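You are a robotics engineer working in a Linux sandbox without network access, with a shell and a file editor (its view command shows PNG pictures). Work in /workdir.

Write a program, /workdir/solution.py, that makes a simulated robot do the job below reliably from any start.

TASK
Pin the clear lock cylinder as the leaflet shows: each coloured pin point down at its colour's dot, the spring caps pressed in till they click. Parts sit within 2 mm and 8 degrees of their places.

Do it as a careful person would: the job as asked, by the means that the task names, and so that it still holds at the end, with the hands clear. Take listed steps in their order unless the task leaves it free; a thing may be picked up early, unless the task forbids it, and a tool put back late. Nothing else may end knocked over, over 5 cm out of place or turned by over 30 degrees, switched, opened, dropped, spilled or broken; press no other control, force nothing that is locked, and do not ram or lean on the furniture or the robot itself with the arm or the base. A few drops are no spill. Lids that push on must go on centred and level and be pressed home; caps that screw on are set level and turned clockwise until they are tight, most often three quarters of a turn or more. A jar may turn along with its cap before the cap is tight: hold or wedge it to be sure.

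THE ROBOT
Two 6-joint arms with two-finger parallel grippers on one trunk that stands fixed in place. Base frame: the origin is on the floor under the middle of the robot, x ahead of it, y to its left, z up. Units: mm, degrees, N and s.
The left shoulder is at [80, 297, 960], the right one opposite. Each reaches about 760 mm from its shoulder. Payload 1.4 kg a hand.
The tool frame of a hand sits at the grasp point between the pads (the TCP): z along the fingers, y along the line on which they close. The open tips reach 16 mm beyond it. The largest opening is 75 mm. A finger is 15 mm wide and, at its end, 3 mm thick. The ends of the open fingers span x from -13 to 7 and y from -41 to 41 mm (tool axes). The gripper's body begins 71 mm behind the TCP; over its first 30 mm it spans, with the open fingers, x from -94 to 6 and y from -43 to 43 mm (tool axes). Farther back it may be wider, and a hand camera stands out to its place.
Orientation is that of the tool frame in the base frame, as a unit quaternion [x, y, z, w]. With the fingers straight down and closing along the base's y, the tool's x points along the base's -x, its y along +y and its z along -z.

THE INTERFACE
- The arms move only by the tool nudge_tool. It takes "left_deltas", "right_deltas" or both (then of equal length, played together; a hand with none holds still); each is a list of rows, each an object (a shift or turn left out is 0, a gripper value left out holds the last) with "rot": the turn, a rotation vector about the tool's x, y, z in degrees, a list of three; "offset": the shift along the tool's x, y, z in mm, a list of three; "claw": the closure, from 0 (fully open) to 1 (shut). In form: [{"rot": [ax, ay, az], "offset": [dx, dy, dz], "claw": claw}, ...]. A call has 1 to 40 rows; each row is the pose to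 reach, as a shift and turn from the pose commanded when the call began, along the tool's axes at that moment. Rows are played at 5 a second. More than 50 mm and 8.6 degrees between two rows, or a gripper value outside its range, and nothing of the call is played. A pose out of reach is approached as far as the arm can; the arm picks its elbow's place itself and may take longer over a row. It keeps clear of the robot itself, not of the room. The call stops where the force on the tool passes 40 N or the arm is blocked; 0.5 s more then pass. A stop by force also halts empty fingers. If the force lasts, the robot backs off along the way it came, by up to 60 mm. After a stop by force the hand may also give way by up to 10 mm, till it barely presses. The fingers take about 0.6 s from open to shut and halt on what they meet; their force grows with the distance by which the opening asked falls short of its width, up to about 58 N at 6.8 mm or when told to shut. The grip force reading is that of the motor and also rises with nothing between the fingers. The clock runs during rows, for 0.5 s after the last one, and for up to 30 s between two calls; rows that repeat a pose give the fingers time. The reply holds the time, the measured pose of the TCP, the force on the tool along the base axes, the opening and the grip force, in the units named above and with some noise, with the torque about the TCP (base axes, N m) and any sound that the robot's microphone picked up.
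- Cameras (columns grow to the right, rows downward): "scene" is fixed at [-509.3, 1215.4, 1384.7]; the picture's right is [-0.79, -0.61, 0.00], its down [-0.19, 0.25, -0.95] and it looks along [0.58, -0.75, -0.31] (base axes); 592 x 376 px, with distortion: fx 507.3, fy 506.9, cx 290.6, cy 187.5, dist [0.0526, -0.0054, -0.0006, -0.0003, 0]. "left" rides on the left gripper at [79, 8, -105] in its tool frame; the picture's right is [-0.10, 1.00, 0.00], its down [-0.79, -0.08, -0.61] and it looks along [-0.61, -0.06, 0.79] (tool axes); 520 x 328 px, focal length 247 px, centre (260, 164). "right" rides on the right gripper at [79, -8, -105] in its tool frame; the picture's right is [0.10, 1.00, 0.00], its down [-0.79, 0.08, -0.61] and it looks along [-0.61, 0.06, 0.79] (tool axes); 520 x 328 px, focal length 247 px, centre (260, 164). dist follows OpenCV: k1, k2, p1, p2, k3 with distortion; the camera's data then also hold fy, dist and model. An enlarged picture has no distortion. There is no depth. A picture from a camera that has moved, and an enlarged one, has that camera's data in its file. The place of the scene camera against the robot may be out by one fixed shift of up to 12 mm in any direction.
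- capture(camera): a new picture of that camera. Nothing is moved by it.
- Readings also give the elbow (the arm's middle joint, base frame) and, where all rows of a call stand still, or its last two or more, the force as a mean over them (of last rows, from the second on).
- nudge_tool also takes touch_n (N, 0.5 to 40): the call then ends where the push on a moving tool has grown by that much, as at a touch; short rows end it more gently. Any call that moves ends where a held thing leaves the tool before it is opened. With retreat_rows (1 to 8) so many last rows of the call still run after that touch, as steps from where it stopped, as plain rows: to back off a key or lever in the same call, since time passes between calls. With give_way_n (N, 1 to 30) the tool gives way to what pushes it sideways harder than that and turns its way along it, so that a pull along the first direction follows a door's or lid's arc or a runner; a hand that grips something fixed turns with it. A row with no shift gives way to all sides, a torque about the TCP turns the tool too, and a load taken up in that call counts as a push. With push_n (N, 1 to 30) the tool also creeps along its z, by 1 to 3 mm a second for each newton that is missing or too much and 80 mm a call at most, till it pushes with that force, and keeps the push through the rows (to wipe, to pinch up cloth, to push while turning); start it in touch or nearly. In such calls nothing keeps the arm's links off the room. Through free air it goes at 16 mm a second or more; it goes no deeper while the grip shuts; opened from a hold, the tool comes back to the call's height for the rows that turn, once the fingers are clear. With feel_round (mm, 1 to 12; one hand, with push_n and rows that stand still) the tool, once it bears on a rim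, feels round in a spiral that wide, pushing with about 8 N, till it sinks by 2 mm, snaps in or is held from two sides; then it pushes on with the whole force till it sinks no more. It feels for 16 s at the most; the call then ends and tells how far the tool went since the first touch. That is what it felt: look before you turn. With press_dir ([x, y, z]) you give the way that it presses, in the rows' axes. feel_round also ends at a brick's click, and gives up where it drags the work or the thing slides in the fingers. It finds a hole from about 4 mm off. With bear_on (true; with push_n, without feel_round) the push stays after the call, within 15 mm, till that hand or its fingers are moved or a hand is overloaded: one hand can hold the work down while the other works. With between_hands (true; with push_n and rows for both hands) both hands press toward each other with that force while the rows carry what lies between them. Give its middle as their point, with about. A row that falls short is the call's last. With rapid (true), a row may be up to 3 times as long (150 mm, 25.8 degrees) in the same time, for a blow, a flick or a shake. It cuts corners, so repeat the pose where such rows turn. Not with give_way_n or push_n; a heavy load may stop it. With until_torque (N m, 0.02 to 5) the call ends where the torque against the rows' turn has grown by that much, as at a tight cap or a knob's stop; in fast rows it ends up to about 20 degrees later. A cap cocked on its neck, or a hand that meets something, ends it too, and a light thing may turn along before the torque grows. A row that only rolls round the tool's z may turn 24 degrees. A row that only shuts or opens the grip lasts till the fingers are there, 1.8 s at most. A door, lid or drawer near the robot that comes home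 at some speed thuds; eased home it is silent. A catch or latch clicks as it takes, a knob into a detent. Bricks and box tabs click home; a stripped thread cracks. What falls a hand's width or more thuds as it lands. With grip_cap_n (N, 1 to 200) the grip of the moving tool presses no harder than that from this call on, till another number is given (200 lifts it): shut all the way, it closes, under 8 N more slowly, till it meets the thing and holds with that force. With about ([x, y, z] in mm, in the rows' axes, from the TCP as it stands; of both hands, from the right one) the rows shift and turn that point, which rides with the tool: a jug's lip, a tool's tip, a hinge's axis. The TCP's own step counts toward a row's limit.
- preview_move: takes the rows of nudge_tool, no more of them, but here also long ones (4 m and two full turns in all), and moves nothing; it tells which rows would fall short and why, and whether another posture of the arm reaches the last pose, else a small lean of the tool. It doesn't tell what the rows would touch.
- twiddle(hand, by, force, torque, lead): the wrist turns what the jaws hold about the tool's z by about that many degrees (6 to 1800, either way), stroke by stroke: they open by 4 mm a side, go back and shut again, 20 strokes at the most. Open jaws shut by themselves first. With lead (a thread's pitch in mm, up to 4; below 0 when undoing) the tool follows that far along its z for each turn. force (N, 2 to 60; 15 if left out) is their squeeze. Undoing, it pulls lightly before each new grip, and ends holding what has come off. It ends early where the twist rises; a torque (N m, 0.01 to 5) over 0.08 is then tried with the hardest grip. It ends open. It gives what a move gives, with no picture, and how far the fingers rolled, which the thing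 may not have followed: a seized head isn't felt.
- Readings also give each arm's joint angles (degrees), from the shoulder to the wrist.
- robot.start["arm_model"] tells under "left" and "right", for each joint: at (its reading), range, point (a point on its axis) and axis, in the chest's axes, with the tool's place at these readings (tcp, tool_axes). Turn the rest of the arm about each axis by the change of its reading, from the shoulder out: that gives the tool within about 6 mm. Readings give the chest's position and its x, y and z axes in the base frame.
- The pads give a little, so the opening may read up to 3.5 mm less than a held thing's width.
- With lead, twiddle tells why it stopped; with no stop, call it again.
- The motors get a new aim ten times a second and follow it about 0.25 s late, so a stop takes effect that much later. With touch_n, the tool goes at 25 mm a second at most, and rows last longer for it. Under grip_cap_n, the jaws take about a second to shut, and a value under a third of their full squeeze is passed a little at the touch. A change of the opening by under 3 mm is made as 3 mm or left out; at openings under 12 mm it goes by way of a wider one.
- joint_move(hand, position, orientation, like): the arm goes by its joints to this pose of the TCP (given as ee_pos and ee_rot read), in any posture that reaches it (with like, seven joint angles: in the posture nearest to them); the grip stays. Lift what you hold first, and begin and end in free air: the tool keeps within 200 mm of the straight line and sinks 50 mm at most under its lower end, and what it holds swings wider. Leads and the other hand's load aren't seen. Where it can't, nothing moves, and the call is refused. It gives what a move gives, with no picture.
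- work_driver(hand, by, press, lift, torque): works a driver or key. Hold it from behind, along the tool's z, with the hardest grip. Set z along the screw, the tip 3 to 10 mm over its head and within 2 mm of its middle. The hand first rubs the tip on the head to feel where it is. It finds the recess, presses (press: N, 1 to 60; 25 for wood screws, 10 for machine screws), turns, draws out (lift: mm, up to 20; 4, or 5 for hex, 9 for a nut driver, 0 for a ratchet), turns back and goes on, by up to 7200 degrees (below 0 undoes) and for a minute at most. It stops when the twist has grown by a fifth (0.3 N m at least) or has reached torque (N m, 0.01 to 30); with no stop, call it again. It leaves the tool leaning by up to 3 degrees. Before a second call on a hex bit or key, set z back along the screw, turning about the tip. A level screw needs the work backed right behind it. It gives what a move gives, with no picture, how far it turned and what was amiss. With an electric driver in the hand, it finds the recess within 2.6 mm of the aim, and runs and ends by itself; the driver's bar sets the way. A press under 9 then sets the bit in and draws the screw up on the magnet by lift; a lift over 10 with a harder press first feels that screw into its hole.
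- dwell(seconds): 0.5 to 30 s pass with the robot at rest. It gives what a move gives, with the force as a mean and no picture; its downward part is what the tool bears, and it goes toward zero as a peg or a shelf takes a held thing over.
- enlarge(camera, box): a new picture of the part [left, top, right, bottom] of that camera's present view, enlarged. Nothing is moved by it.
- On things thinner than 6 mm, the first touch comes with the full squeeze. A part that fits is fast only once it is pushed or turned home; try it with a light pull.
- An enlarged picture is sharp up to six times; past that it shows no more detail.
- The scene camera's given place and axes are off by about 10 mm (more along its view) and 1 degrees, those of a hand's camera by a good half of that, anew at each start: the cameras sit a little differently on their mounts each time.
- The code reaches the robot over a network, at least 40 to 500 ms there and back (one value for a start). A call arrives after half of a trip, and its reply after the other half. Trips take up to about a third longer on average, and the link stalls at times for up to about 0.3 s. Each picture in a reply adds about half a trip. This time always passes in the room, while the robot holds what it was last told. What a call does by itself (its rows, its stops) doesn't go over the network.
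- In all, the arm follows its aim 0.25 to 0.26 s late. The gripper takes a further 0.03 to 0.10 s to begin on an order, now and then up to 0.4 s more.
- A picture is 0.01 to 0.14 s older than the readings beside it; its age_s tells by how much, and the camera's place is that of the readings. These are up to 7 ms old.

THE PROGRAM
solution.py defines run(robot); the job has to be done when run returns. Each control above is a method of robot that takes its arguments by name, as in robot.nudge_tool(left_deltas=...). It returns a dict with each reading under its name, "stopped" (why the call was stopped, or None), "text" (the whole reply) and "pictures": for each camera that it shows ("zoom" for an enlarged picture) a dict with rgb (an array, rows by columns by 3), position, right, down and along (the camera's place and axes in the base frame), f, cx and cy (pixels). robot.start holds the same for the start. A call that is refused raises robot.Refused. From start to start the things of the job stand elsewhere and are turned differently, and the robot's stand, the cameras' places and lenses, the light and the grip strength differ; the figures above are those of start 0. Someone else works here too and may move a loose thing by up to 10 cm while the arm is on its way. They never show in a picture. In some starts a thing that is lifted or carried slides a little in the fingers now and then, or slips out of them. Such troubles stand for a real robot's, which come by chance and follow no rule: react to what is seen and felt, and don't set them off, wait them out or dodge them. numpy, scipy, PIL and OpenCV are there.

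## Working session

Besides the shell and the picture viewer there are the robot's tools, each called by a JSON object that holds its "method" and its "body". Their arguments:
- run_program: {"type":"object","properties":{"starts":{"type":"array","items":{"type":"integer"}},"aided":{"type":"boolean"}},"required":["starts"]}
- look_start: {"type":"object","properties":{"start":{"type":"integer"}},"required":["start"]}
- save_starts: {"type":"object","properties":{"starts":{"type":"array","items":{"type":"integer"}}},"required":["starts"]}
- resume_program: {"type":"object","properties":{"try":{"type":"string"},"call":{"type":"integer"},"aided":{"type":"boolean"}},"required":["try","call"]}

Start 0 reads:
time: 0.0
left_ee_pos: [307.6, 252.2, 998.6]
left_ee_rot: [0.0, 1.0, 0.004, 0.006]
left_ft_force: [1.2, 0.9, -0.2]
left_ft_torque: [-0.01, 0.0, 0.01]
left_finger_gap: 75.0
left_grasp_force: 0.1
left_joint angles: [9.7, 4.6, 0.0, 95.4, 79.3, 90.6, 9.6]
left_elbow: [100.1, 293.2, 1223.1]
right_ee_pos: [268.2, -63.0, 999.3]
right_ee_rot: [-0.004, 1.0, -0.001, 0.007]
right_ft_force: [-0.4, 0.3, 0.5]
right_ft_torque: [-0.01, -0.02, -0.02]
right_finger_gap: 75.0
right_grasp_force: 0.1
right_joint angles: [43.6, 16.1, 0.0, 81.7, 81.7, 90.6, 43.2]
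right_elbow: [127.8, -236.1, 1213.8]
chest position: [-0.1, -0.0, 960.2]
chest axes: [[1.0, 0.0004, 0.0], [-0.0004, 1.0, 0.0], [0.0, 0.0, 1.0]]
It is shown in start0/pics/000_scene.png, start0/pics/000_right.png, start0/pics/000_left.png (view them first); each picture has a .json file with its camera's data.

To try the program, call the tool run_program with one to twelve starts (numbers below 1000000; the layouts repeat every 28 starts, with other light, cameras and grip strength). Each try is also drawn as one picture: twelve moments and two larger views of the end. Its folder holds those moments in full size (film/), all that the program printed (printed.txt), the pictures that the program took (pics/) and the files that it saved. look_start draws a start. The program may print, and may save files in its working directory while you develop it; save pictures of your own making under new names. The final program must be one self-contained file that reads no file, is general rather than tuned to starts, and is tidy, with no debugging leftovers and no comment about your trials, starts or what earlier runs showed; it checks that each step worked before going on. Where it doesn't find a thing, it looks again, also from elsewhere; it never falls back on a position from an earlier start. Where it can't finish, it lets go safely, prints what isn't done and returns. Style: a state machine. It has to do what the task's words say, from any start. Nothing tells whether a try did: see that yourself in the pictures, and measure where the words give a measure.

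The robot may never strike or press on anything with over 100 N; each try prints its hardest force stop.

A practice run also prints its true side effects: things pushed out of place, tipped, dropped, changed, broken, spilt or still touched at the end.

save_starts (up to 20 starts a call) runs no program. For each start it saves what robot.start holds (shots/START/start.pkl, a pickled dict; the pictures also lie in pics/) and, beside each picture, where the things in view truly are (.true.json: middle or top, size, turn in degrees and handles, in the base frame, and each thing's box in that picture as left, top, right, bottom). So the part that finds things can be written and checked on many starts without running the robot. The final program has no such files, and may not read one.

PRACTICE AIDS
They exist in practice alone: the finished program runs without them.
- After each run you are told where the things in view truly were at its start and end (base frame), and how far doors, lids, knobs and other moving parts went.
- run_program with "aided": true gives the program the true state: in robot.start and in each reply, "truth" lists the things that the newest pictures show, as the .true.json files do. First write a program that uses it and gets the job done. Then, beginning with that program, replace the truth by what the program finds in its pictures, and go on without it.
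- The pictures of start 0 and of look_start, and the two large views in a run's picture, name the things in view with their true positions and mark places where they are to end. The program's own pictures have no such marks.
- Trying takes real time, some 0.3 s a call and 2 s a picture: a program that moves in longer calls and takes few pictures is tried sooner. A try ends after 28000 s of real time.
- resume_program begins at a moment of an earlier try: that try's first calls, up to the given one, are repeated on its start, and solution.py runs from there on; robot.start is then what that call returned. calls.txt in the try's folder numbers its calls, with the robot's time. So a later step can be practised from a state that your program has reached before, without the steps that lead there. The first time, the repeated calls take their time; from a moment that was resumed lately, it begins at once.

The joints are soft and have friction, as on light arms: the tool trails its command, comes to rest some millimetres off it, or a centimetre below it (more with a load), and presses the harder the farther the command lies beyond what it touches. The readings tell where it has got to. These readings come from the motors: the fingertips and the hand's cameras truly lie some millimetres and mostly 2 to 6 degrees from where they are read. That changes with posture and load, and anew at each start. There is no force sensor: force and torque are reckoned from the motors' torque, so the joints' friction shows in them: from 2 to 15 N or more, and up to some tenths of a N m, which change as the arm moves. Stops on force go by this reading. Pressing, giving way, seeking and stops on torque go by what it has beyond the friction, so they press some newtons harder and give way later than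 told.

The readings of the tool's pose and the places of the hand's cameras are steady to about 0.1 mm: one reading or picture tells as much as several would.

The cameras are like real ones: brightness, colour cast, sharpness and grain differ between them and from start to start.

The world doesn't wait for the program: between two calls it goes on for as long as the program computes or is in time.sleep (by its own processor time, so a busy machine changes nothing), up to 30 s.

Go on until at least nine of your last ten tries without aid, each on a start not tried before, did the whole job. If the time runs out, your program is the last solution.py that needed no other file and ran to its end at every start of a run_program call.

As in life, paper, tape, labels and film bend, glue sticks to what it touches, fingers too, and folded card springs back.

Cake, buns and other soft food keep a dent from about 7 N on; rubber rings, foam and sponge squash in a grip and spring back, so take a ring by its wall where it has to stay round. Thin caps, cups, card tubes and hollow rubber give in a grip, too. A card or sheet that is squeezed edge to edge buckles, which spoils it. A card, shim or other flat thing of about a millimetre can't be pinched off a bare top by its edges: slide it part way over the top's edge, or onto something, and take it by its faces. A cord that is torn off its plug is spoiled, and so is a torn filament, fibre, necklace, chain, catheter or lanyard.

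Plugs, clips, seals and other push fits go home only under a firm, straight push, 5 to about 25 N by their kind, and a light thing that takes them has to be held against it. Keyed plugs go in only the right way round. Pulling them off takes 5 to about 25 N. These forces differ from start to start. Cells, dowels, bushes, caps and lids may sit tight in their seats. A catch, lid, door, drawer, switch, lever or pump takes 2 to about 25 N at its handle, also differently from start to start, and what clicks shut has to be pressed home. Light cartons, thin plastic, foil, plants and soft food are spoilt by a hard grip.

```bash
cd /workdir; ls -laR . | head -50; for f in start0/pics/*.json; do echo $f; cat $f; echo; done; nproc; free -g; python3 -V
```

```text
.:
total 16
drwxr-xr-x  4 agent agent 4096 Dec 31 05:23 .
drwxr-xr-x 22 root  root  4096 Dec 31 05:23 ..
drwxr-xr-x  2 agent agent 4096 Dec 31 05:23 pics
drwxr-xr-x  3 agent agent 4096 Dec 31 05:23 start0

./pics:
total 8
drwxr-xr-x 2 agent agent 4096 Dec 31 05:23 .
drwxr-xr-x 4 agent agent 4096 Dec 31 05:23 ..

./start0:
total 12
drwxr-xr-x 3 agent agent 4096 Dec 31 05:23 .
drwxr-xr-x 4 agent agent 4096 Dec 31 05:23 ..
drwxr-xr-x 2 agent agent 4096 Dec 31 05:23 pics

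./start0/pics:
total 916
drwxr-xr-x 2 agent agent   4096 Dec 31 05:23 .
drwxr-xr-x 3 agent agent   4096 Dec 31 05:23 ..
-rw-r--r-- 1 agent agent    196 Jan  1  1970 000_left.json
-rw-r--r-- 1 agent agent 255146 Jan  1  1970 000_left.png
-rw-r--r-- 1 agent agent    196 Jan  1  1970 000_right.json
-rw-r--r-- 1 agent agent 291790 Jan  1  1970 000_right.png
-rw-r--r-- 1 agent agent    278 Jan  1  1970 000_scene.json
-rw-r--r-- 1 agent agent 360853 Jan  1  1970 000_scene.png
start0/pics/000_left.json
{"position": [227.1, 260.1, 1102.9], "right": [0.098, 0.9952, 0.0096], "down": [0.7794, -0.0826, 0.6211], "along": [0.6189, -0.0533, -0.7836], "f": 246.7, "cx": 260.0, "cy": 164.0, "age_s": 0.038}
start0/pics/000_right.json
{"position": [188.4, -71.9, 1103.0], "right": [-0.1037, 0.9946, -0.0026], "down": [0.7775, 0.0827, 0.6234], "along": [0.6203, 0.0626, -0.7819], "f": 246.7, "cx": 260.0, "cy": 164.0, "age_s": 0.02}
start0/pics/000_scene.json
{"position": [-509.3, 1215.4, 1384.7], "right": [-0.7903, -0.6127, 0.0], "down": [-0.191, 0.2463, -0.9502], "along": [0.5822, -0.7509, -0.3117], "f": 507.3, "cx": 290.6, "cy": 187.5, "fy": 506.9, "dist": [0.0526, -0.0054, -0.0006, -0.0003, 0], "model": "radial", "age_s": 0.072}
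2
               total        used        free      shared  buff/cache   available
Mem:               3           0           3           0           0           3
Swap:              0           0           0
Python 3.13.15
```

View /workdir/start0/pics/000_scene.png

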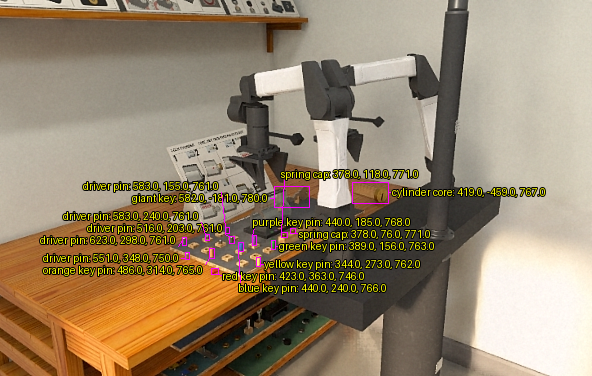

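View /workdir/start0/pics/000_right.png

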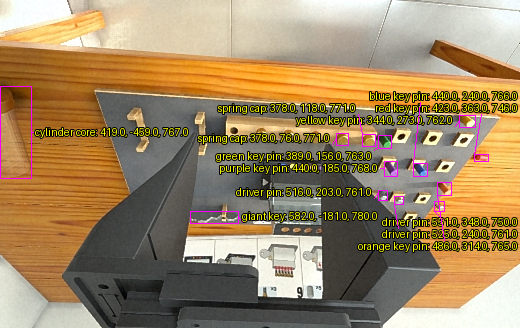

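View /workdir/start0/pics/000_left.png

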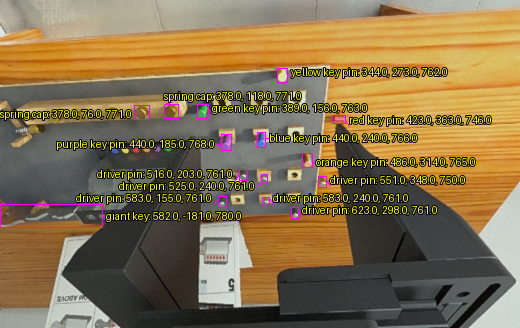

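{"method": "save_starts", "body": {"starts": [0,1,2,3,4,5,6,7,8,9,10,11,12,13,14,15,16,17,18,19]}}

```text
shots/0: start.pkl, pics/000_scene.true.json, pics/000_right.true.json, pics/000_left.true.json
shots/1: start.pkl, pics/000_scene.true.json, pics/000_right.true.json, pics/000_left.true.json
shots/2: start.pkl, pics/000_scene.true.json, pics/000_right.true.json, pics/000_left.true.json
shots/3: start.pkl, pics/000_scene.true.json, pics/000_right.true.json, pics/000_left.true.json
shots/4: start.pkl, pics/000_scene.true.json, pics/000_right.true.json, pics/000_left.true.json
shots/5: start.pkl, pics/000_scene.true.json, pics/000_right.true.json, pics/000_left.true.json
shots/6: start.pkl, pics/000_scene.true.json, pics/000_right.true.json, pics/000_left.true.json
shots/7: start.pkl, pics/000_scene.true.json, pics/000_right.true.json, pics/000_left.true.json
shots/8: start.pkl, pics/000_scene.true.json, pics/000_right.true.json, pics/000_left.true.json
shots/9: start.pkl, pics/000_scene.true.json, pics/000_right.true.json, pics/000_left.true.json
shots/10: start.pkl, pics/000_scene.true.json, pics/000_right.true.json, pics/000_left.true.json
shots/11: start.pkl, pics/000_scene.true.json, pics/000_right.true.json, pics/000_left.true.json
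shots/12: start.pkl, pics/000_scene.true.json, pics/000_right.true.json, pics/000_left.true.json
shots/13: start.pkl, pics/000_scene.true.json, pics/000_right.true.json, pics/000_left.true.json
shots/14: start.pkl, pics/000_scene.true.json, pics/000_right.true.json, pics/000_left.true.json
shots/15: start.pkl, pics/000_scene.true.json, pics/000_right.true.json, pics/000_left.true.json
shots/16: start.pkl, pics/000_scene.true.json, pics/000_right.true.json, pics/000_left.true.json
shots/17: start.pkl, pics/000_scene.true.json, pics/000_right.true.json, pics/000_left.true.json
shots/18: start.pkl, pics/000_scene.true.json, pics/000_right.true.json, pics/000_left.true.json
shots/19: start.pkl, pics/000_scene.true.json, pics/000_right.true.json, pics/000_left.true.json
```

{"method": "look_start", "body": {"start": 1}}

```text
time: 0.0
left_ee_pos: [290.4, 170.4, 999.3]
left_ee_rot: [0.0, 1.0, 0.002, 0.007]
left_ft_force: [0.0, -0.1, 0.6]
left_ft_torque: [0.03, 0.03, 0.0]
left_finger_gap: 75.1
left_grasp_force: 0.1
left_joint angles: [25.6, 6.4, 0.0, 93.3, 79.7, 90.5, 25.6]
left_elbow: [104.0, 279.0, 1222.0]
right_ee_pos: [258.6, -92.3, 999.3]
right_ee_rot: [-0.003, 1.0, 0.001, 0.006]
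right_ft_force: [0.5, -0.7, 0.1]
right_ft_torque: [0.0, 0.01, 0.01]
right_finger_gap: 75.1
right_grasp_force: 0.0
right_joint angles: [40.8, 9.9, 0.0, 89.3, 80.2, 90.4, 40.5]
right_elbow: [109.8, -257.0, 1220.1]
chest position: [-0.2, 0.0, 960.0]
chest axes: [[1.0, 0.0004, 0.0], [-0.0004, 1.0, 0.0], [0.0, 0.0, 1.0]]
pictures: runs/002_start1/pics/000_scene.png, runs/002_start1/pics/000_right.png, runs/002_start1/pics/000_left.png
```

```bash
cd /workdir; ls -R shots/0 runs; for c in scene right left; do echo $c; python3 -c "
import json
d=json.load(open('shots/0/pics/000_$c.true.json'))
if isinstance(d,dict):
  for k,v in d.items():
    if isinstance(v,list):
      for x in v: print(k,x)
    else: print(k,v)
else:
  for x in d: print(x)
"; done; python3 -c "
import pickle
d=pickle.load(open('shots/0/start.pkl','rb'))
for k,v in d.items():
  if k!='pictures': print(k,':',v)
for k,v in d['pictures'].items(): print(k,{a:(b if a!='rgb' else b.shape) for a,b in v.items()})
"
```

```text
runs:
002_start1

runs/002_start1:
pics

runs/002_start1/pics:
000_left.json
000_left.png
000_right.json
000_right.png
000_scene.json
000_scene.png

shots/0:
pics
start.pkl

shots/0/pics:
000_left.json
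000_left.png
000_left.true.json
000_right.json
000_right.png
000_right.true.json
000_scene.json
000_scene.png
000_scene.true.json
scene
time_s 0.0
things {'name': 'cylinder core', 'centre': [419.0, -459.0, 767.0], 'size': [146.0, 56.0, 56.0], 'yaw': 166.0, 'tilt': 12, 'foot_top_z': [732.0, 802.0], 'box': [352, 182, 388, 203]}
things {'name': 'giant key', 'centre': [582.0, -181.0, 780.0], 'size': [199.0, 6.0, 53.0], 'yaw': -90.0, 'tilt': 0, 'foot_top_z': [753.0, 807.0], 'box': [274, 186, 309, 207]}
things {'name': 'green key pin', 'centre': [389.0, 156.0, 763.0], 'size': [12.0, 12.0, 25.0], 'yaw': 73.0, 'tilt': 0, 'foot_top_z': [751.0, 776.0], 'box': [271, 240, 275, 249]}
things {'name': 'driver pin', 'centre': [551.0, 348.0, 750.0], 'size': [12.0, 12.0, 20.0], 'yaw': 129.0, 'tilt': 0, 'foot_top_z': [740.0, 760.0], 'box': [185, 252, 189, 259]}
things {'name': 'purple key pin', 'centre': [440.0, 185.0, 768.0], 'size': [12.0, 12.0, 34.0], 'yaw': -90.0, 'tilt': 0, 'foot_top_z': [751.0, 785.0], 'box': [252, 235, 256, 245]}
things {'name': 'driver pin', 'centre': [525.0, 240.0, 761.0], 'size': [12.0, 12.0, 20.0], 'yaw': -90.0, 'tilt': 0, 'foot_top_z': [751.0, 771.0]}
things {'name': 'orange key pin', 'centre': [486.0, 314.0, 765.0], 'size': [12.0, 12.0, 28.0], 'yaw': 48.0, 'tilt': 0, 'foot_top_z': [751.0, 779.0], 'box': [209, 248, 214, 258]}
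things {'name': 'driver pin', 'centre': [516.0, 203.0, 761.0], 'size': [12.0, 12.0, 20.0], 'yaw': 134.0, 'tilt': 0, 'foot_top_z': [751.0, 771.0], 'box': [229, 236, 234, 243]}
things {'name': 'red key pin', 'centre': [423.0, 363.0, 746.0], 'size': [12.0, 12.0, 19.0], 'yaw': 176.0, 'tilt': 90, 'foot_top_z': [738.0, 753.0], 'box': [211, 268, 218, 274]}
things {'name': 'driver pin', 'centre': [623.0, 298.0, 761.0], 'size': [12.0, 12.0, 20.0], 'yaw': -144.0, 'tilt': 0, 'foot_top_z': [751.0, 771.0], 'box': [182, 237, 186, 245]}
things {'name': 'yellow key pin', 'centre': [344.0, 273.0, 762.0], 'size': [12.0, 12.0, 22.0], 'yaw': 66.0, 'tilt': 0, 'foot_top_z': [751.0, 773.0], 'box': [256, 257, 260, 266]}
things {'name': 'driver pin', 'centre': [583.0, 240.0, 761.0], 'size': [12.0, 12.0, 20.0], 'yaw': -90.0, 'tilt': 0, 'foot_top_z': [751.0, 771.0], 'box': [205, 234, 209, 240]}
things {'name': 'blue key pin', 'centre': [440.0, 240.0, 766.0], 'size': [12.0, 12.0, 31.0], 'yaw': -90.0, 'tilt': 0, 'foot_top_z': [751.0, 782.0], 'box': [238, 242, 243, 251]}
things {'name': 'driver pin', 'centre': [583.0, 155.0, 761.0], 'size': [12.0, 12.0, 20.0], 'yaw': -33.0, 'tilt': 0, 'foot_top_z': [751.0, 771.0], 'box': [225, 227, 229, 233]}
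things {'name': 'spring cap', 'centre': [378.0, 118.0, 771.0], 'size': [16.0, 16.0, 37.0], 'yaw': -90.0, 'tilt': 0, 'foot_top_z': [752.0, 789.0], 'box': [281, 232, 287, 237]}
things {'name': 'spring cap', 'centre': [378.0, 76.0, 771.0], 'size': [16.0, 16.0, 37.0], 'yaw': -90.0, 'tilt': 0, 'foot_top_z': [752.0, 789.0], 'box': [290, 228, 295, 233]}
right
time_s 0.0
things {'name': 'cylinder core', 'centre': [419.0, -459.0, 767.0], 'size': [146.0, 56.0, 56.0], 'yaw': 166.0, 'tilt': 12, 'foot_top_z': [732.0, 802.0], 'box': [0, 86, 31, 178]}
things {'name': 'giant key', 'centre': [582.0, -181.0, 780.0], 'size': [199.0, 6.0, 53.0], 'yaw': -90.0, 'tilt': 0, 'foot_top_z': [753.0, 807.0], 'box': [190, 211, 238, 223]}
things {'name': 'green key pin', 'centre': [389.0, 156.0, 763.0], 'size': [12.0, 12.0, 25.0], 'yaw': 73.0, 'tilt': 0, 'foot_top_z': [751.0, 776.0], 'box': [378, 135, 391, 148]}
things {'name': 'driver pin', 'centre': [551.0, 348.0, 750.0], 'size': [12.0, 12.0, 20.0], 'yaw': 129.0, 'tilt': 0, 'foot_top_z': [740.0, 760.0], 'box': [434, 201, 444, 211]}
things {'name': 'purple key pin', 'centre': [440.0, 185.0, 768.0], 'size': [12.0, 12.0, 34.0], 'yaw': -90.0, 'tilt': 0, 'foot_top_z': [751.0, 785.0], 'box': [384, 161, 397, 176]}
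things {'name': 'driver pin', 'centre': [525.0, 240.0, 761.0], 'size': [12.0, 12.0, 20.0], 'yaw': -90.0, 'tilt': 0, 'foot_top_z': [751.0, 771.0], 'box': [394, 196, 403, 204]}
things {'name': 'orange key pin', 'centre': [486.0, 314.0, 765.0], 'size': [12.0, 12.0, 28.0], 'yaw': 48.0, 'tilt': 0, 'foot_top_z': [751.0, 779.0], 'box': [437, 182, 451, 195]}
things {'name': 'driver pin', 'centre': [516.0, 203.0, 761.0], 'size': [12.0, 12.0, 20.0], 'yaw': 134.0, 'tilt': 0, 'foot_top_z': [751.0, 771.0], 'box': [378, 190, 387, 200]}
things {'name': 'red key pin', 'centre': [423.0, 363.0, 746.0], 'size': [12.0, 12.0, 19.0], 'yaw': 176.0, 'tilt': 90, 'foot_top_z': [738.0, 753.0], 'box': [474, 154, 488, 161]}
things {'name': 'driver pin', 'centre': [623.0, 298.0, 761.0], 'size': [12.0, 12.0, 20.0], 'yaw': -144.0, 'tilt': 0, 'foot_top_z': [751.0, 771.0]}
things {'name': 'yellow key pin', 'centre': [344.0, 273.0, 762.0], 'size': [12.0, 12.0, 22.0], 'yaw': 66.0, 'tilt': 0, 'foot_top_z': [751.0, 773.0], 'box': [459, 115, 475, 127]}
things {'name': 'driver pin', 'centre': [583.0, 240.0, 761.0], 'size': [12.0, 12.0, 20.0], 'yaw': -90.0, 'tilt': 0, 'foot_top_z': [751.0, 771.0]}
things {'name': 'blue key pin', 'centre': [440.0, 240.0, 766.0], 'size': [12.0, 12.0, 31.0], 'yaw': -90.0, 'tilt': 0, 'foot_top_z': [751.0, 782.0], 'box': [413, 163, 427, 176]}
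things {'name': 'driver pin', 'centre': [583.0, 155.0, 761.0], 'size': [12.0, 12.0, 20.0], 'yaw': -33.0, 'tilt': 0, 'foot_top_z': [751.0, 771.0]}
things {'name': 'spring cap', 'centre': [378.0, 118.0, 771.0], 'size': [16.0, 16.0, 37.0], 'yaw': -90.0, 'tilt': 0, 'foot_top_z': [752.0, 789.0], 'box': [362, 134, 375, 146]}
things {'name': 'spring cap', 'centre': [378.0, 76.0, 771.0], 'size': [16.0, 16.0, 37.0], 'yaw': -90.0, 'tilt': 0, 'foot_top_z': [752.0, 789.0], 'box': [336, 133, 348, 145]}
left
time_s 0.0
things {'name': 'cylinder core', 'centre': [419.0, -459.0, 767.0], 'size': [146.0, 56.0, 56.0], 'yaw': 166.0, 'tilt': 12, 'foot_top_z': [732.0, 802.0]}
things {'name': 'giant key', 'centre': [582.0, -181.0, 780.0], 'size': [199.0, 6.0, 53.0], 'yaw': -90.0, 'tilt': 0, 'foot_top_z': [753.0, 807.0], 'box': [0, 204, 101, 227]}
things {'name': 'green key pin', 'centre': [389.0, 156.0, 763.0], 'size': [12.0, 12.0, 25.0], 'yaw': 73.0, 'tilt': 0, 'foot_top_z': [751.0, 776.0], 'box': [197, 104, 208, 118]}
things {'name': 'driver pin', 'centre': [551.0, 348.0, 750.0], 'size': [12.0, 12.0, 20.0], 'yaw': 129.0, 'tilt': 0, 'foot_top_z': [740.0, 760.0], 'box': [318, 176, 326, 187]}
things {'name': 'purple key pin', 'centre': [440.0, 185.0, 768.0], 'size': [12.0, 12.0, 34.0], 'yaw': -90.0, 'tilt': 0, 'foot_top_z': [751.0, 785.0], 'box': [221, 134, 231, 150]}
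things {'name': 'driver pin', 'centre': [525.0, 240.0, 761.0], 'size': [12.0, 12.0, 20.0], 'yaw': -90.0, 'tilt': 0, 'foot_top_z': [751.0, 771.0], 'box': [261, 174, 267, 183]}
things {'name': 'orange key pin', 'centre': [486.0, 314.0, 765.0], 'size': [12.0, 12.0, 28.0], 'yaw': 48.0, 'tilt': 0, 'foot_top_z': [751.0, 779.0], 'box': [302, 153, 312, 167]}
things {'name': 'driver pin', 'centre': [516.0, 203.0, 761.0], 'size': [12.0, 12.0, 20.0], 'yaw': 134.0, 'tilt': 0, 'foot_top_z': [751.0, 771.0], 'box': [239, 169, 247, 180]}
things {'name': 'red key pin', 'centre': [423.0, 363.0, 746.0], 'size': [12.0, 12.0, 19.0], 'yaw': 176.0, 'tilt': 90, 'foot_top_z': [738.0, 753.0], 'box': [332, 115, 345, 123]}
things {'name': 'driver pin', 'centre': [623.0, 298.0, 761.0], 'size': [12.0, 12.0, 20.0], 'yaw': -144.0, 'tilt': 0, 'foot_top_z': [751.0, 771.0], 'box': [291, 207, 298, 218]}
things {'name': 'yellow key pin', 'centre': [344.0, 273.0, 762.0], 'size': [12.0, 12.0, 22.0], 'yaw': 66.0, 'tilt': 0, 'foot_top_z': [751.0, 773.0], 'box': [277, 68, 287, 82]}
things {'name': 'driver pin', 'centre': [583.0, 240.0, 761.0], 'size': [12.0, 12.0, 20.0], 'yaw': -90.0, 'tilt': 0, 'foot_top_z': [751.0, 771.0], 'box': [262, 197, 269, 205]}
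things {'name': 'blue key pin', 'centre': [440.0, 240.0, 766.0], 'size': [12.0, 12.0, 31.0], 'yaw': -90.0, 'tilt': 0, 'foot_top_z': [751.0, 782.0], 'box': [257, 132, 265, 147]}
things {'name': 'driver pin', 'centre': [583.0, 155.0, 761.0], 'size': [12.0, 12.0, 20.0], 'yaw': -33.0, 'tilt': 0, 'foot_top_z': [751.0, 771.0], 'box': [218, 196, 226, 207]}
things {'name': 'spring cap', 'centre': [378.0, 118.0, 771.0], 'size': [16.0, 16.0, 37.0], 'yaw': -90.0, 'tilt': 0, 'foot_top_z': [752.0, 789.0], 'box': [164, 104, 178, 118]}
things {'name': 'spring cap', 'centre': [378.0, 76.0, 771.0], 'size': [16.0, 16.0, 37.0], 'yaw': -90.0, 'tilt': 0, 'foot_top_z': [752.0, 789.0], 'box': [134, 105, 149, 119]}
stopped : None
text : time: 0.0
left_ee_pos: [307.6, 252.2, 998.6]
left_ee_rot: [0.0, 1.0, 0.004, 0.006]
left_ft_force: [1.2, 0.9, -0.2]
left_ft_torque: [-0.01, 0.0, 0.01]
left_finger_gap: 75.0
left_grasp_force: 0.1
left_joint angles: [9.7, 4.6, 0.0, 95.4, 79.3, 90.6, 9.6]
left_elbow: [100.1, 293.2, 1223.1]
right_ee_pos: [268.2, -63.0, 999.3]
right_ee_rot: [-0.004, 1.0, -0.001, 0.007]
right_ft_force: [-0.4, 0.3, 0.5]
right_ft_torque: [-0.01, -0.02, -0.02]
right_finger_gap: 75.0
right_grasp_force: 0.1
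right_joint angles: [43.6, 16.1, 0.0, 81.7, 81.7, 90.6, 43.2]
right_elbow: [127.8, -236.1, 1213.8]
chest position: [-0.1, -0.0, 960.2]
chest axes: [[1.0, 0.0004, 0.0], [-0.0004, 1.0, 0.0], [0.0, 0.0, 1.0]]
time : 0.0
left_ee_pos : [307.6, 252.2, 998.6]
left_ee_rot : [0.0, 1.0, 0.004, 0.006]
left_ft_force : [1.2, 0.9, -0.2]
left_ft_torque : [-0.01, 0.0, 0.01]
left_finger_gap : 75.0
left_grasp_force : 0.1
left_joint angles : [9.7, 4.6, 0.0, 95.4, 79.3, 90.6, 9.6]
left_elbow : [100.1, 293.2, 1223.1]
right_ee_pos : [268.2, -63.0, 999.3]
right_ee_rot : [-0.004, 1.0, -0.001, 0.007]
right_ft_force : [-0.4, 0.3, 0.5]
right_ft_torque : [-0.01, -0.02, -0.02]
right_finger_gap : 75.0
right_grasp_force : 0.1
right_joint angles : [43.6, 16.1, 0.0, 81.7, 81.7, 90.6, 43.2]
right_elbow : [127.8, -236.1, 1213.8]
chest position : [-0.1, -0.0, 960.2]
chest axes : [[1.0, 0.0004, 0.0], [-0.0004, 1.0, 0.0], [0.0, 0.0, 1.0]]
arm_model : {'left': {'at': [9.65, 4.58, 0.01, 95.43, 79.34, 90.56, 9.61], 'range': [[-148.0, 173.0], [-88.0, 118.0], [0.0, 0.0], [2.0, 175.0], [-88.0, 88.0], [2.0, 178.0], [-118.0, 118.0]], 'point': [[60.0, 300.0, -40.9], [79.7, 296.6, 0.0], [79.7, 296.6, 0.0], [100.5, 293.1, 263.2], [348.6, 250.9, 279.6], [388.4, 244.1, 206.1], [349.9, 251.0, 170.3]], 'axis': [[0.0, 0.0, -1.0], [0.1677, 0.9858, 0.0], [0.0, 0.0, 0.0], [0.1677, 0.9858, 0.0], [0.1677, 0.9858, 0.0], [0.9858, -0.1677, 0.0114], [-0.0128, -0.0077, 0.9999]], 'slides': [False, False, False, False, False, False, False], 'tcp': [307.6, 252.1, 38.8], 'tool_axes': [[-0.9999, 0.0008, -0.0128], [0.0007, 1.0, 0.0077], [0.0128, 0.0077, -0.9999]]}, 'right': {'at': [43.57, 16.07, 0.0, 81.68, 81.73, 90.63, 43.22], 'range': [[-148.0, 173.0], [-88.0, 118.0], [0.0, 0.0], [2.0, 175.0], [-88.0, 88.0], [2.0, 178.0], [-118.0, 118.0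]], 'point': [[60.0, -300.0, -40.9], [74.5, -286.2, 0.0], [74.5, -286.2, 0.0], [127.4, -235.8, 253.7], [309.2, -62.9, 280.1], [338.3, -35.3, 206.5], [310.2, -62.5, 170.8]], 'axis': [[0.0, 0.0, 1.0], [-0.6892, 0.7245, 0.0], [0.0, 0.0, 0.0], [-0.6892, 0.7245, 0.0], [-0.6892, 0.7245, 0.0], [-0.7245, -0.6892, -0.0092], [0.0143, -0.0017, -0.9999]], 'slides': [False, False, False, False, False, False, False], 'tcp': [268.1, -63.0, 39.2], 'tool_axes': [[-0.9999, -0.006, -0.0142], [-0.006, 1.0, -0.0018], [0.0143, -0.0017, -0.9999]]}}
scene {'position': array([-509.3, 1215.4, 1384.7]), 'right': array([-0.7903, -0.6127,  0.    ]), 'down': array([-0.191 ,  0.2463, -0.9502]), 'along': array([ 0.5822, -0.7509, -0.3117]), 'f': 507.3, 'cx': 290.6, 'cy': 187.5, 'fy': 506.9, 'dist': array([ 0.0526, -0.0054, -0.0006, -0.0003,  0.    ]), 'model': 'radial', 'age_s': 0.072, 'rgb': (376, 592, 3)}
right {'position': array([ 188.4,  -71.9, 1103. ]), 'right': array([-0.1037,  0.9946, -0.0026]), 'down': array([0.7775, 0.0827, 0.6234]), 'along': array([ 0.6203,  0.0626, -0.7819]), 'f': 246.7, 'cx': 260.0, 'cy': 164.0, 'age_s': 0.02, 'rgb': (328, 520, 3)}
left {'position': array([ 227.1,  260.1, 1102.9]), 'right': array([0.098 , 0.9952, 0.0096]), 'down': array([ 0.7794, -0.0826,  0.6211]), 'along': array([ 0.6189, -0.0533, -0.7836]), 'f': 246.7, 'cx': 260.0, 'cy': 164.0, 'age_s': 0.038, 'rgb': (328, 520, 3)}
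```

View /workdir/runs/002_start1/pics/000_scene.png

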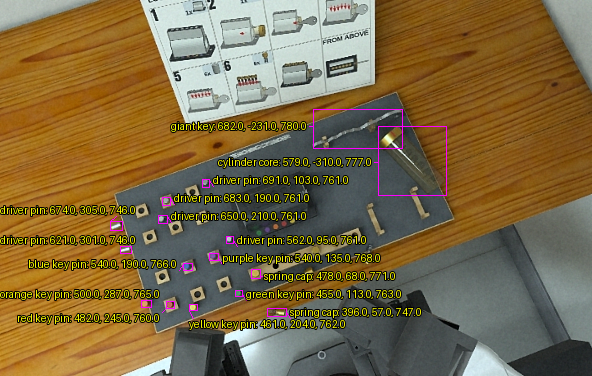

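```bash
cd /workdir; mkdir -p my; cat > my/mont.py <<'E'
import pickle,sys,numpy as np,cv2
def mont(ims,cols):
    h=max(i.shape[0] for i in ims);w=max(i.shape[1] for i in ims)
    rows=(len(ims)+cols-1)//cols
    M=np.zeros((rows*h,cols*w,3),np.uint8)
    for k,i in enumerate(ims):
        M[k//cols*h:k//cols*h+i.shape[0],k%cols*w:k%cols*w+i.shape[1]]=i
    return M
if __name__=='__main__':
  for cam in ['scene','left','right']:
    for g in range(0,28,9):
        ims=[]
        for s in range(g,min(g+9,28)):
            try: d=pickle.load(open(f'shots/{s}/start.pkl','rb'))
            except: continue
            im=d['pictures'][cam]['rgb'][:,:,::-1].copy()
            cv2.putText(im,str(s),(5,20),0,0.7,(0,0,255),2)
            ims.append(im)
        if ims: cv2.imwrite(f'my/m_{cam}_{g}.png',mont(ims,3))
E
python3 my/mont.py; ls my
```

```text
m_left_0.png
m_left_18.png
m_left_9.png
m_right_0.png
m_right_18.png
m_right_9.png
m_scene_0.png
m_scene_18.png
m_scene_9.png
mont.py
```

{"method": "save_starts", "body": {"starts": [20,21,22,23,24,25,26,27,28,29,30,31,56,57]}}

```text
shots/20: start.pkl, pics/000_scene.true.json, pics/000_right.true.json, pics/000_left.true.json
shots/21: start.pkl, pics/000_scene.true.json, pics/000_right.true.json, pics/000_left.true.json
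shots/22: start.pkl, pics/000_scene.true.json, pics/000_right.true.json, pics/000_left.true.json
shots/23: start.pkl, pics/000_scene.true.json, pics/000_right.true.json, pics/000_left.true.json
shots/24: start.pkl, pics/000_scene.true.json, pics/000_right.true.json, pics/000_left.true.json
shots/25: start.pkl, pics/000_scene.true.json, pics/000_right.true.json, pics/000_left.true.json
shots/26: start.pkl, pics/000_scene.true.json, pics/000_right.true.json, pics/000_left.true.json
shots/27: start.pkl, pics/000_scene.true.json, pics/000_right.true.json, pics/000_left.true.json
shots/28: start.pkl, pics/000_scene.true.json, pics/000_right.true.json, pics/000_left.true.json
shots/29: start.pkl, pics/000_scene.true.json, pics/000_right.true.json, pics/000_left.true.json
shots/30: start.pkl, pics/000_scene.true.json, pics/000_right.true.json, pics/000_left.true.json
shots/31: start.pkl, pics/000_scene.true.json, pics/000_right.true.json, pics/000_left.true.json
shots/56: start.pkl, pics/000_scene.true.json, pics/000_right.true.json, pics/000_left.true.json
shots/57: start.pkl, pics/000_scene.true.json, pics/000_right.true.json, pics/000_left.true.json
```

View /workdir/my/m_scene_0.png

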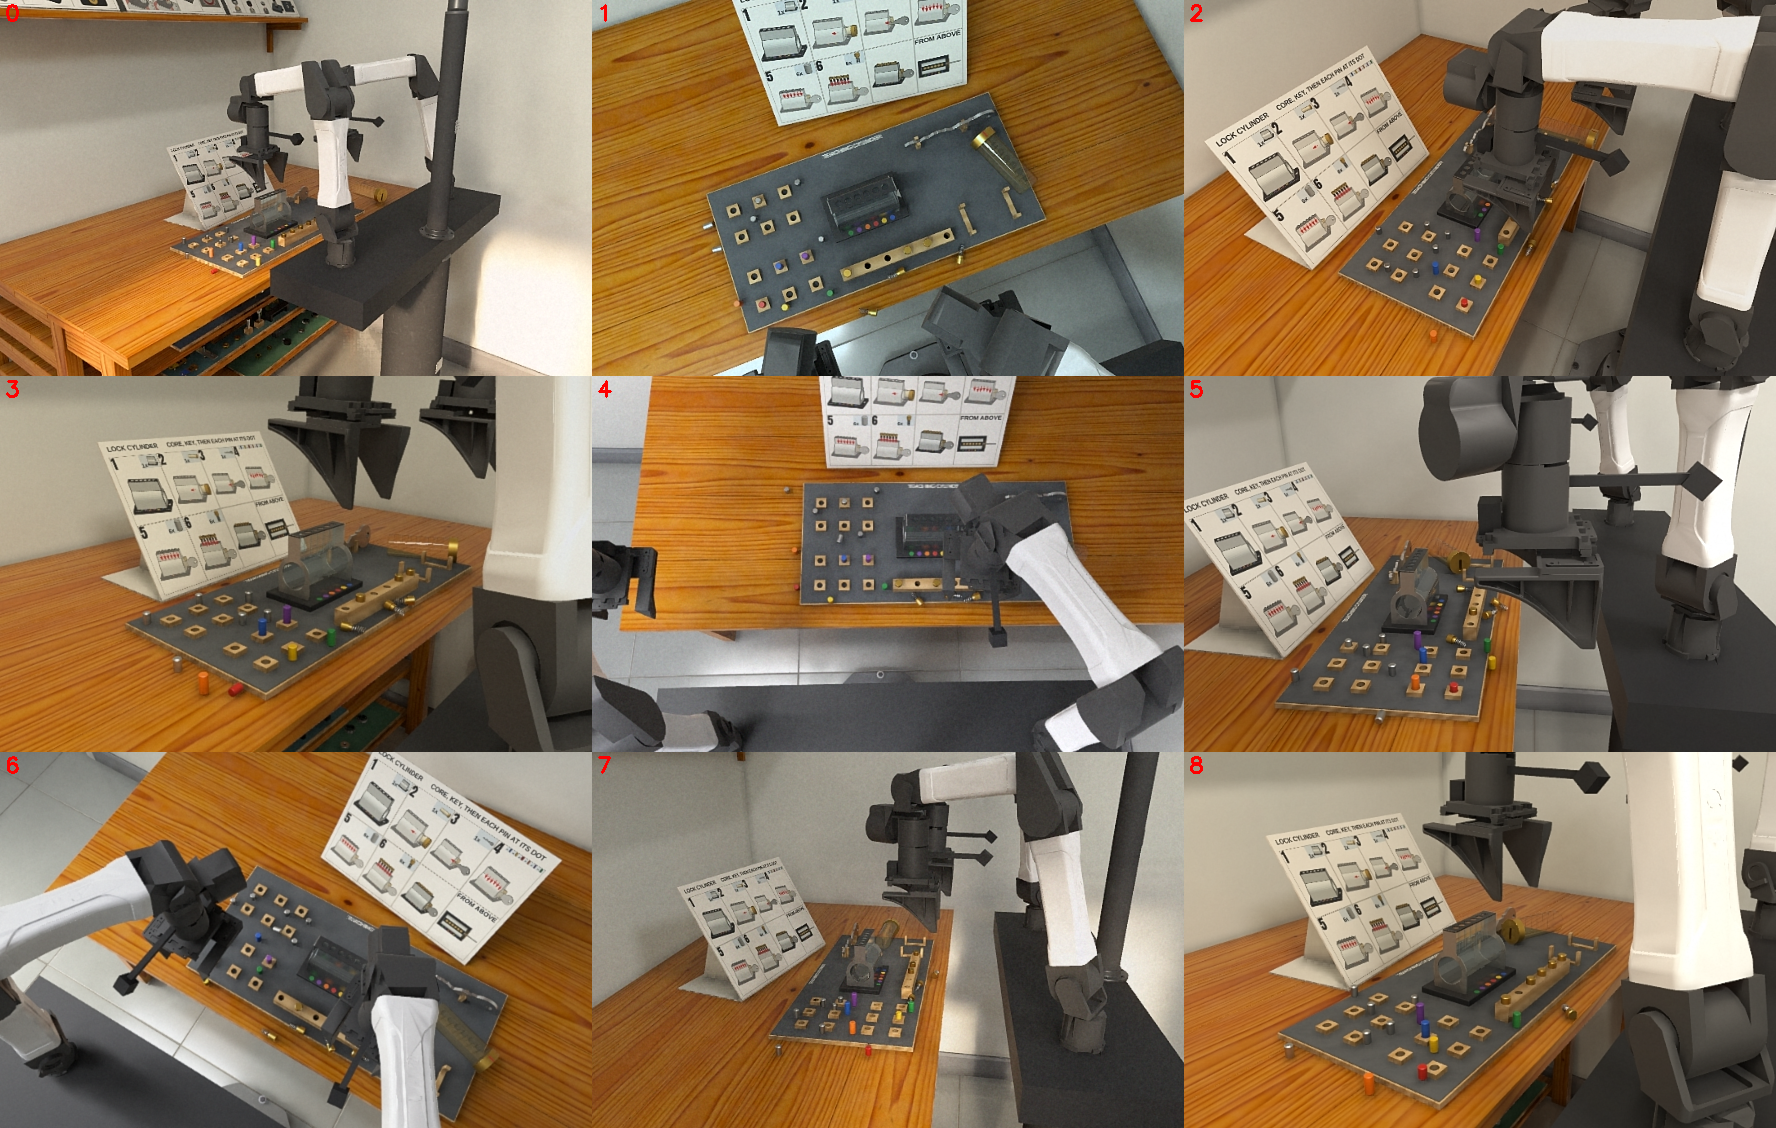

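```bash
cd /workdir; python3 my/mont.py; cat > my/tab.py <<'E'
import json,sys,pickle
def things(s):
    out={}
    for c in ['scene','left','right']:
        d=json.load(open(f'shots/{s}/pics/000_{c}.true.json'))
        for t in d['things']:
            out[(t['name'],tuple(t['centre']))]=t
    return sorted(out.values(),key=lambda t:t['name'].split()[-2:][::-1]+[t['name']])
if __name__=='__main__':
  for s in map(int,sys.argv[1:]):
    d=pickle.load(open(f'shots/{s}/start.pkl','rb'))
    print('---',s,d['chest position'],d['left_ee_pos'],d['right_ee_pos'],d['pictures']['scene']['position'])
    for t in things(s):
        print(t['name'][:10],*[int(x) for x in t['centre']],'yaw',int(t['yaw']),'t',t['tilt'],[int(x) for x in t['foot_top_z']], t['size'][2] if 'key pin' in t['name'] else '',end=' | ')
    print()
E
python3 my/tab.py 0 28 56 1 29 2 3 4 5
```

```text
--- 0 [-0.1, -0.0, 960.2] [307.6, 252.2, 998.6] [268.2, -63.0, 999.3] [-509.3 1215.4 1384.7]
spring cap 378 118 771 yaw -90 t 0 [752, 789]  | spring cap 378 76 771 yaw -90 t 0 [752, 789]  | cylinder c 419 -459 767 yaw 166 t 12 [732, 802]  | giant key 582 -181 780 yaw -90 t 0 [753, 807]  | driver pin 551 348 750 yaw 129 t 0 [740, 760]  | driver pin 525 240 761 yaw -90 t 0 [751, 771]  | driver pin 516 203 761 yaw 134 t 0 [751, 771]  | driver pin 623 298 761 yaw -144 t 0 [751, 771]  | driver pin 583 240 761 yaw -90 t 0 [751, 771]  | driver pin 583 155 761 yaw -33 t 0 [751, 771]  | blue key p 440 240 766 yaw -90 t 0 [751, 782] 31.0 | green key  389 156 763 yaw 73 t 0 [751, 776] 25.0 | orange key 486 314 765 yaw 48 t 0 [751, 779] 28.0 | purple key 440 185 768 yaw -90 t 0 [751, 785] 34.0 | red key pi 423 363 746 yaw 176 t 90 [738, 753] 19.0 | yellow key 344 273 762 yaw 66 t 0 [751, 773] 22.0 | 
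--- 28 [-0.0, 0.1, 960.1] [304.3, 251.5, 999.2] [274.1, -32.0, 999.1] [ 117.1  755.6 1136. ]
spring cap 378 118 771 yaw -90 t 0 [752, 789]  | spring cap 378 76 771 yaw -90 t 0 [752, 789]  | cylinder c 419 -459 767 yaw 166 t 12 [732, 802]  | giant key 582 -181 780 yaw -90 t 0 [753, 807]  | driver pin 551 348 750 yaw 129 t 0 [740, 760]  | driver pin 525 240 761 yaw -90 t 0 [751, 771]  | driver pin 516 203 761 yaw 134 t 0 [751, 771]  | driver pin 623 298 761 yaw -144 t 0 [751, 771]  | driver pin 583 240 761 yaw -90 t 0 [751, 771]  | driver pin 583 155 761 yaw -33 t 0 [751, 771]  | blue key p 440 240 766 yaw -90 t 0 [751, 782] 31.0 | green key  389 156 763 yaw 73 t 0 [751, 776] 25.0 | orange key 486 314 765 yaw 48 t 0 [751, 779] 28.0 | purple key 440 185 768 yaw -90 t 0 [751, 785] 34.0 | red key pi 423 363 746 yaw 176 t 90 [738, 753] 19.0 | yellow key 344 273 762 yaw 66 t 0 [751, 773] 22.0 | 
--- 56 [0.2, -0.2, 959.9] [323.8, 231.2, 999.4] [267.4, -77.7, 1030.0] [ 146.2  728.6 1256.4]
spring cap 378 118 771 yaw -90 t 0 [752, 789]  | spring cap 378 76 771 yaw -90 t 0 [752, 789]  | cylinder c 419 -459 767 yaw 166 t 12 [732, 802]  | giant key 582 -181 780 yaw -90 t 0 [753, 807]  | driver pin 551 348 750 yaw 129 t 0 [740, 760]  | driver pin 525 240 761 yaw -90 t 0 [751, 771]  | driver pin 516 203 761 yaw 134 t 0 [751, 771]  | driver pin 623 298 761 yaw -145 t 0 [751, 771]  | driver pin 583 240 761 yaw -90 t 0 [751, 771]  | driver pin 583 155 761 yaw -33 t 0 [751, 771]  | blue key p 440 240 766 yaw -90 t 0 [751, 782] 31.0 | green key  389 156 763 yaw 73 t 0 [751, 776] 25.0 | orange key 486 314 765 yaw 48 t 0 [751, 779] 28.0 | purple key 440 185 768 yaw -90 t 0 [751, 785] 34.0 | red key pi 423 363 746 yaw 176 t 90 [738, 753] 19.0 | yellow key 344 273 762 yaw 66 t 0 [751, 773] 22.0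 | 
--- 1 [-0.2, 0.0, 960.0] [290.4, 170.4, 999.3] [258.6, -92.3, 999.3] [ 397.2    7.9 1776.9]
spring cap 478 68 771 yaw -90 t 0 [752, 789]  | spring cap 396 57 747 yaw -19 t 84 [734, 760]  | cylinder c 579 -310 777 yaw 21 t 2 [747, 807]  | giant key 682 -231 780 yaw -90 t 0 [753, 807]  | driver pin 621 301 746 yaw -6 t 90 [737, 754]  | driver pin 650 210 761 yaw 1 t 0 [751, 771]  | driver pin 562 95 761 yaw 44 t 0 [751, 771]  | driver pin 674 305 746 yaw -179 t 90 [738, 753]  | driver pin 683 190 761 yaw -90 t 0 [751, 771]  | driver pin 691 103 761 yaw 25 t 0 [751, 771]  | blue key p 540 190 766 yaw -90 t 0 [751, 782] 31.0 | green key  455 113 763 yaw -65 t 0 [751, 776] 25.0 | orange key 500 287 765 yaw -112 t 0 [751, 779] 28.0 | purple key 540 135 768 yaw -90 t 0 [751, 785] 34.0 | red key pi 482 245 760 yaw -90 t 0 [751, 770] 19.0 | yellow key 461 204 762 yaw 48 t 0 [751, 773] 22.0 | 
--- 29 [-0.2, 0.1, 960.0] [250.9, 477.3, 997.1] [259.7, -89.5, 999.3] [ 346.4  622.  1661.6]
spring cap 478 68 771 yaw -90 t 0 [752, 789]  | spring cap 396 57 747 yaw -19 t 84 [734, 760]  | cylinder c 579 -310 777 yaw 21 t 2 [747, 807]  | giant key 682 -231 780 yaw -90 t 0 [753, 807]  | driver pin 621 301 746 yaw -6 t 90 [737, 754]  | driver pin 650 210 761 yaw 1 t 0 [751, 771]  | driver pin 562 95 761 yaw 44 t 0 [751, 771]  | driver pin 674 305 746 yaw -179 t 90 [738, 753]  | driver pin 683 190 761 yaw -90 t 0 [751, 771]  | driver pin 691 103 761 yaw 25 t 0 [751, 771]  | blue key p 540 190 766 yaw -90 t 0 [751, 782] 31.0 | green key  455 113 763 yaw -65 t 0 [751, 776] 25.0 | orange key 500 287 765 yaw -112 t 0 [751, 779] 28.0 | purple key 540 135 768 yaw -90 t 0 [751, 785] 34.0 | red key pi 482 245 760 yaw -90 t 0 [751, 770] 19.0 | yellow key 461 204 762 yaw 48 t 0 [751, 773] 22.0 | 
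--- 2 [-0.0, -0.0, 960.0] [340.9, 282.1, 999.4] [273.6, -6.4, 999.6] [ 224.8  720.1 1450.6]
spring cap 376 160 747 yaw 173 t 84 [734, 760]  | spring cap 428 126 771 yaw -90 t 0 [752, 789]  | cylinder c 423 -226 775 yaw 178 t 0 [747, 803]  | giant key 632 -131 780 yaw -90 t 0 [753, 807]  | driver pin 547 328 761 yaw -47 t 0 [751, 771]  | driver pin 543 260 761 yaw 58 t 0 [751, 771]  | driver pin 540 216 761 yaw -22 t 0 [751, 771]  | driver pin 603 342 761 yaw -42 t 0 [751, 771]  | driver pin 676 271 761 yaw -107 t 0 [751, 771]  | driver pin 592 214 761 yaw 38 t 0 [751, 771]  | blue key p 516 305 766 yaw 177 t 0 [751, 782] 31.0 | green key  424 204 763 yaw 0 t 0 [751, 776] 25.0 | orange key 451 422 754 yaw -92 t 0 [740, 768] 28.0 | purple key 481 195 768 yaw -157 t 0 [751, 785] 34.0 | red key pi 432 345 760 yaw -90 t 0 [751, 770] 19.0 | yellow key 432 290 762 yaw -90 t 0 [751, 773] 22.0 | 
--- 3 [0.2, -0.0, 959.7] [310.5, 124.1, 999.2] [285.3, -173.3, 999.2] [  17.6  576.  1100.5]
spring cap 403 -16 758 yaw -88 t 84 [746, 770]  | spring cap 428 -74 771 yaw -90 t 0 [752, 789]  | cylinder c 492 -418 778 yaw -159 t 2 [747, 808]  | giant key 632 -331 780 yaw -90 t 0 [753, 807]  | driver pin 526 216 750 yaw -104 t 0 [740, 760]  | driver pin 547 75 761 yaw -132 t 0 [751, 771]  | driver pin 525 41 761 yaw 82 t 0 [751, 771]  | driver pin 659 170 761 yaw 16 t 0 [751, 771]  | driver pin 658 68 761 yaw -44 t 0 [751, 771]  | driver pin 602 5 761 yaw -140 t 0 [751, 771]  | blue key p 490 90 766 yaw -90 t 0 [751, 782] 31.0 | green key  402 41 763 yaw -79 t 0 [751, 776] 25.0 | orange key 458 229 754 yaw -33 t 0 [740, 768] 28.0 | purple key 490 35 768 yaw -90 t 0 [751, 785] 34.0 | red key pi 429 202 746 yaw 5 t 90 [737, 754] 19.0 | yellow key 417 109 762 yaw 20 t 0 [751, 773] 22.0 | 
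--- 4 [-0.1, -0.1, 960.0] [279.0, 441.0, 997.5] [300.5, -143.1, 999.5] [ 116.4   31.5 1803. ]
spring cap 378 -32 771 yaw -90 t 0 [752, 789]  | spring cap 348 -73 758 yaw 107 t 84 [746, 770]  | cylinder c 461 -386 777 yaw 73 t 2 [747, 808]  | giant key 582 -331 780 yaw -90 t 0 [753, 807]  | driver pin 559 158 761 yaw 39 t 0 [751, 771]  | driver pin 493 100 757 yaw 71 t 90 [749, 764]  | driver pin 501 53 761 yaw -6 t 0 [751, 771]  | driver pin 619 228 750 yaw -27 t 0 [740, 760]  | driver pin 583 90 761 yaw -90 t 0 [751, 771]  | driver pin 612 13 761 yaw 117 t 0 [751, 771]  | blue key p 440 90 766 yaw -90 t 0 [751, 782] 31.0 | green key  375 -1 763 yaw -20 t 0 [751, 776] 25.0 | orange key 464 203 754 yaw -29 t 0 [740, 768] 28.0 | purple key 440 35 768 yaw -90 t 0 [751, 785] 34.0 | red key pi 379 198 750 yaw -28 t 0 [740, 759] 19.0 | yellow key 346 120 762 yaw -136 t 0 [751, 773] 22.0 | 
--- 5 [0.1, 0.1, 959.9] [226.3, 500.6, 997.8] [269.5, -39.4, 1000.4] [ 295.4  917.6 1190.7]
spring cap 399 149 758 yaw 87 t 84 [746, 770]  | spring cap 378 76 771 yaw -90 t 0 [752, 789]  | cylinder c 481 -244 777 yaw 125 t 2 [747, 808]  | giant key 582 -181 780 yaw -90 t 0 [753, 807]  | driver pin 479 350 746 yaw -180 t 90 [737, 754]  | driver pin 487 254 761 yaw 81 t 0 [751, 771]  | driver pin 529 162 761 yaw -46 t 0 [751, 771]  | driver pin 633 284 761 yaw 2 t 0 [751, 771]  | driver pin 546 201 761 yaw -80 t 0 [751, 771]  | driver pin 583 185 761 yaw -90 t 0 [751, 771]  | blue key p 444 221 766 yaw -65 t 0 [751, 782] 31.0 | green key  343 168 763 yaw -137 t 0 [751, 776] 25.0 | orange key 440 295 765 yaw -90 t 0 [751, 779] 28.0 | purple key 464 172 768 yaw 35 t 0 [751, 785] 34.0 | red key pi 382 295 760 yaw -90 t 0 [751, 770] 19.0 | yellow key 332 202 751 yaw 97 t 0 [740, 762] 22.0 | 
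```

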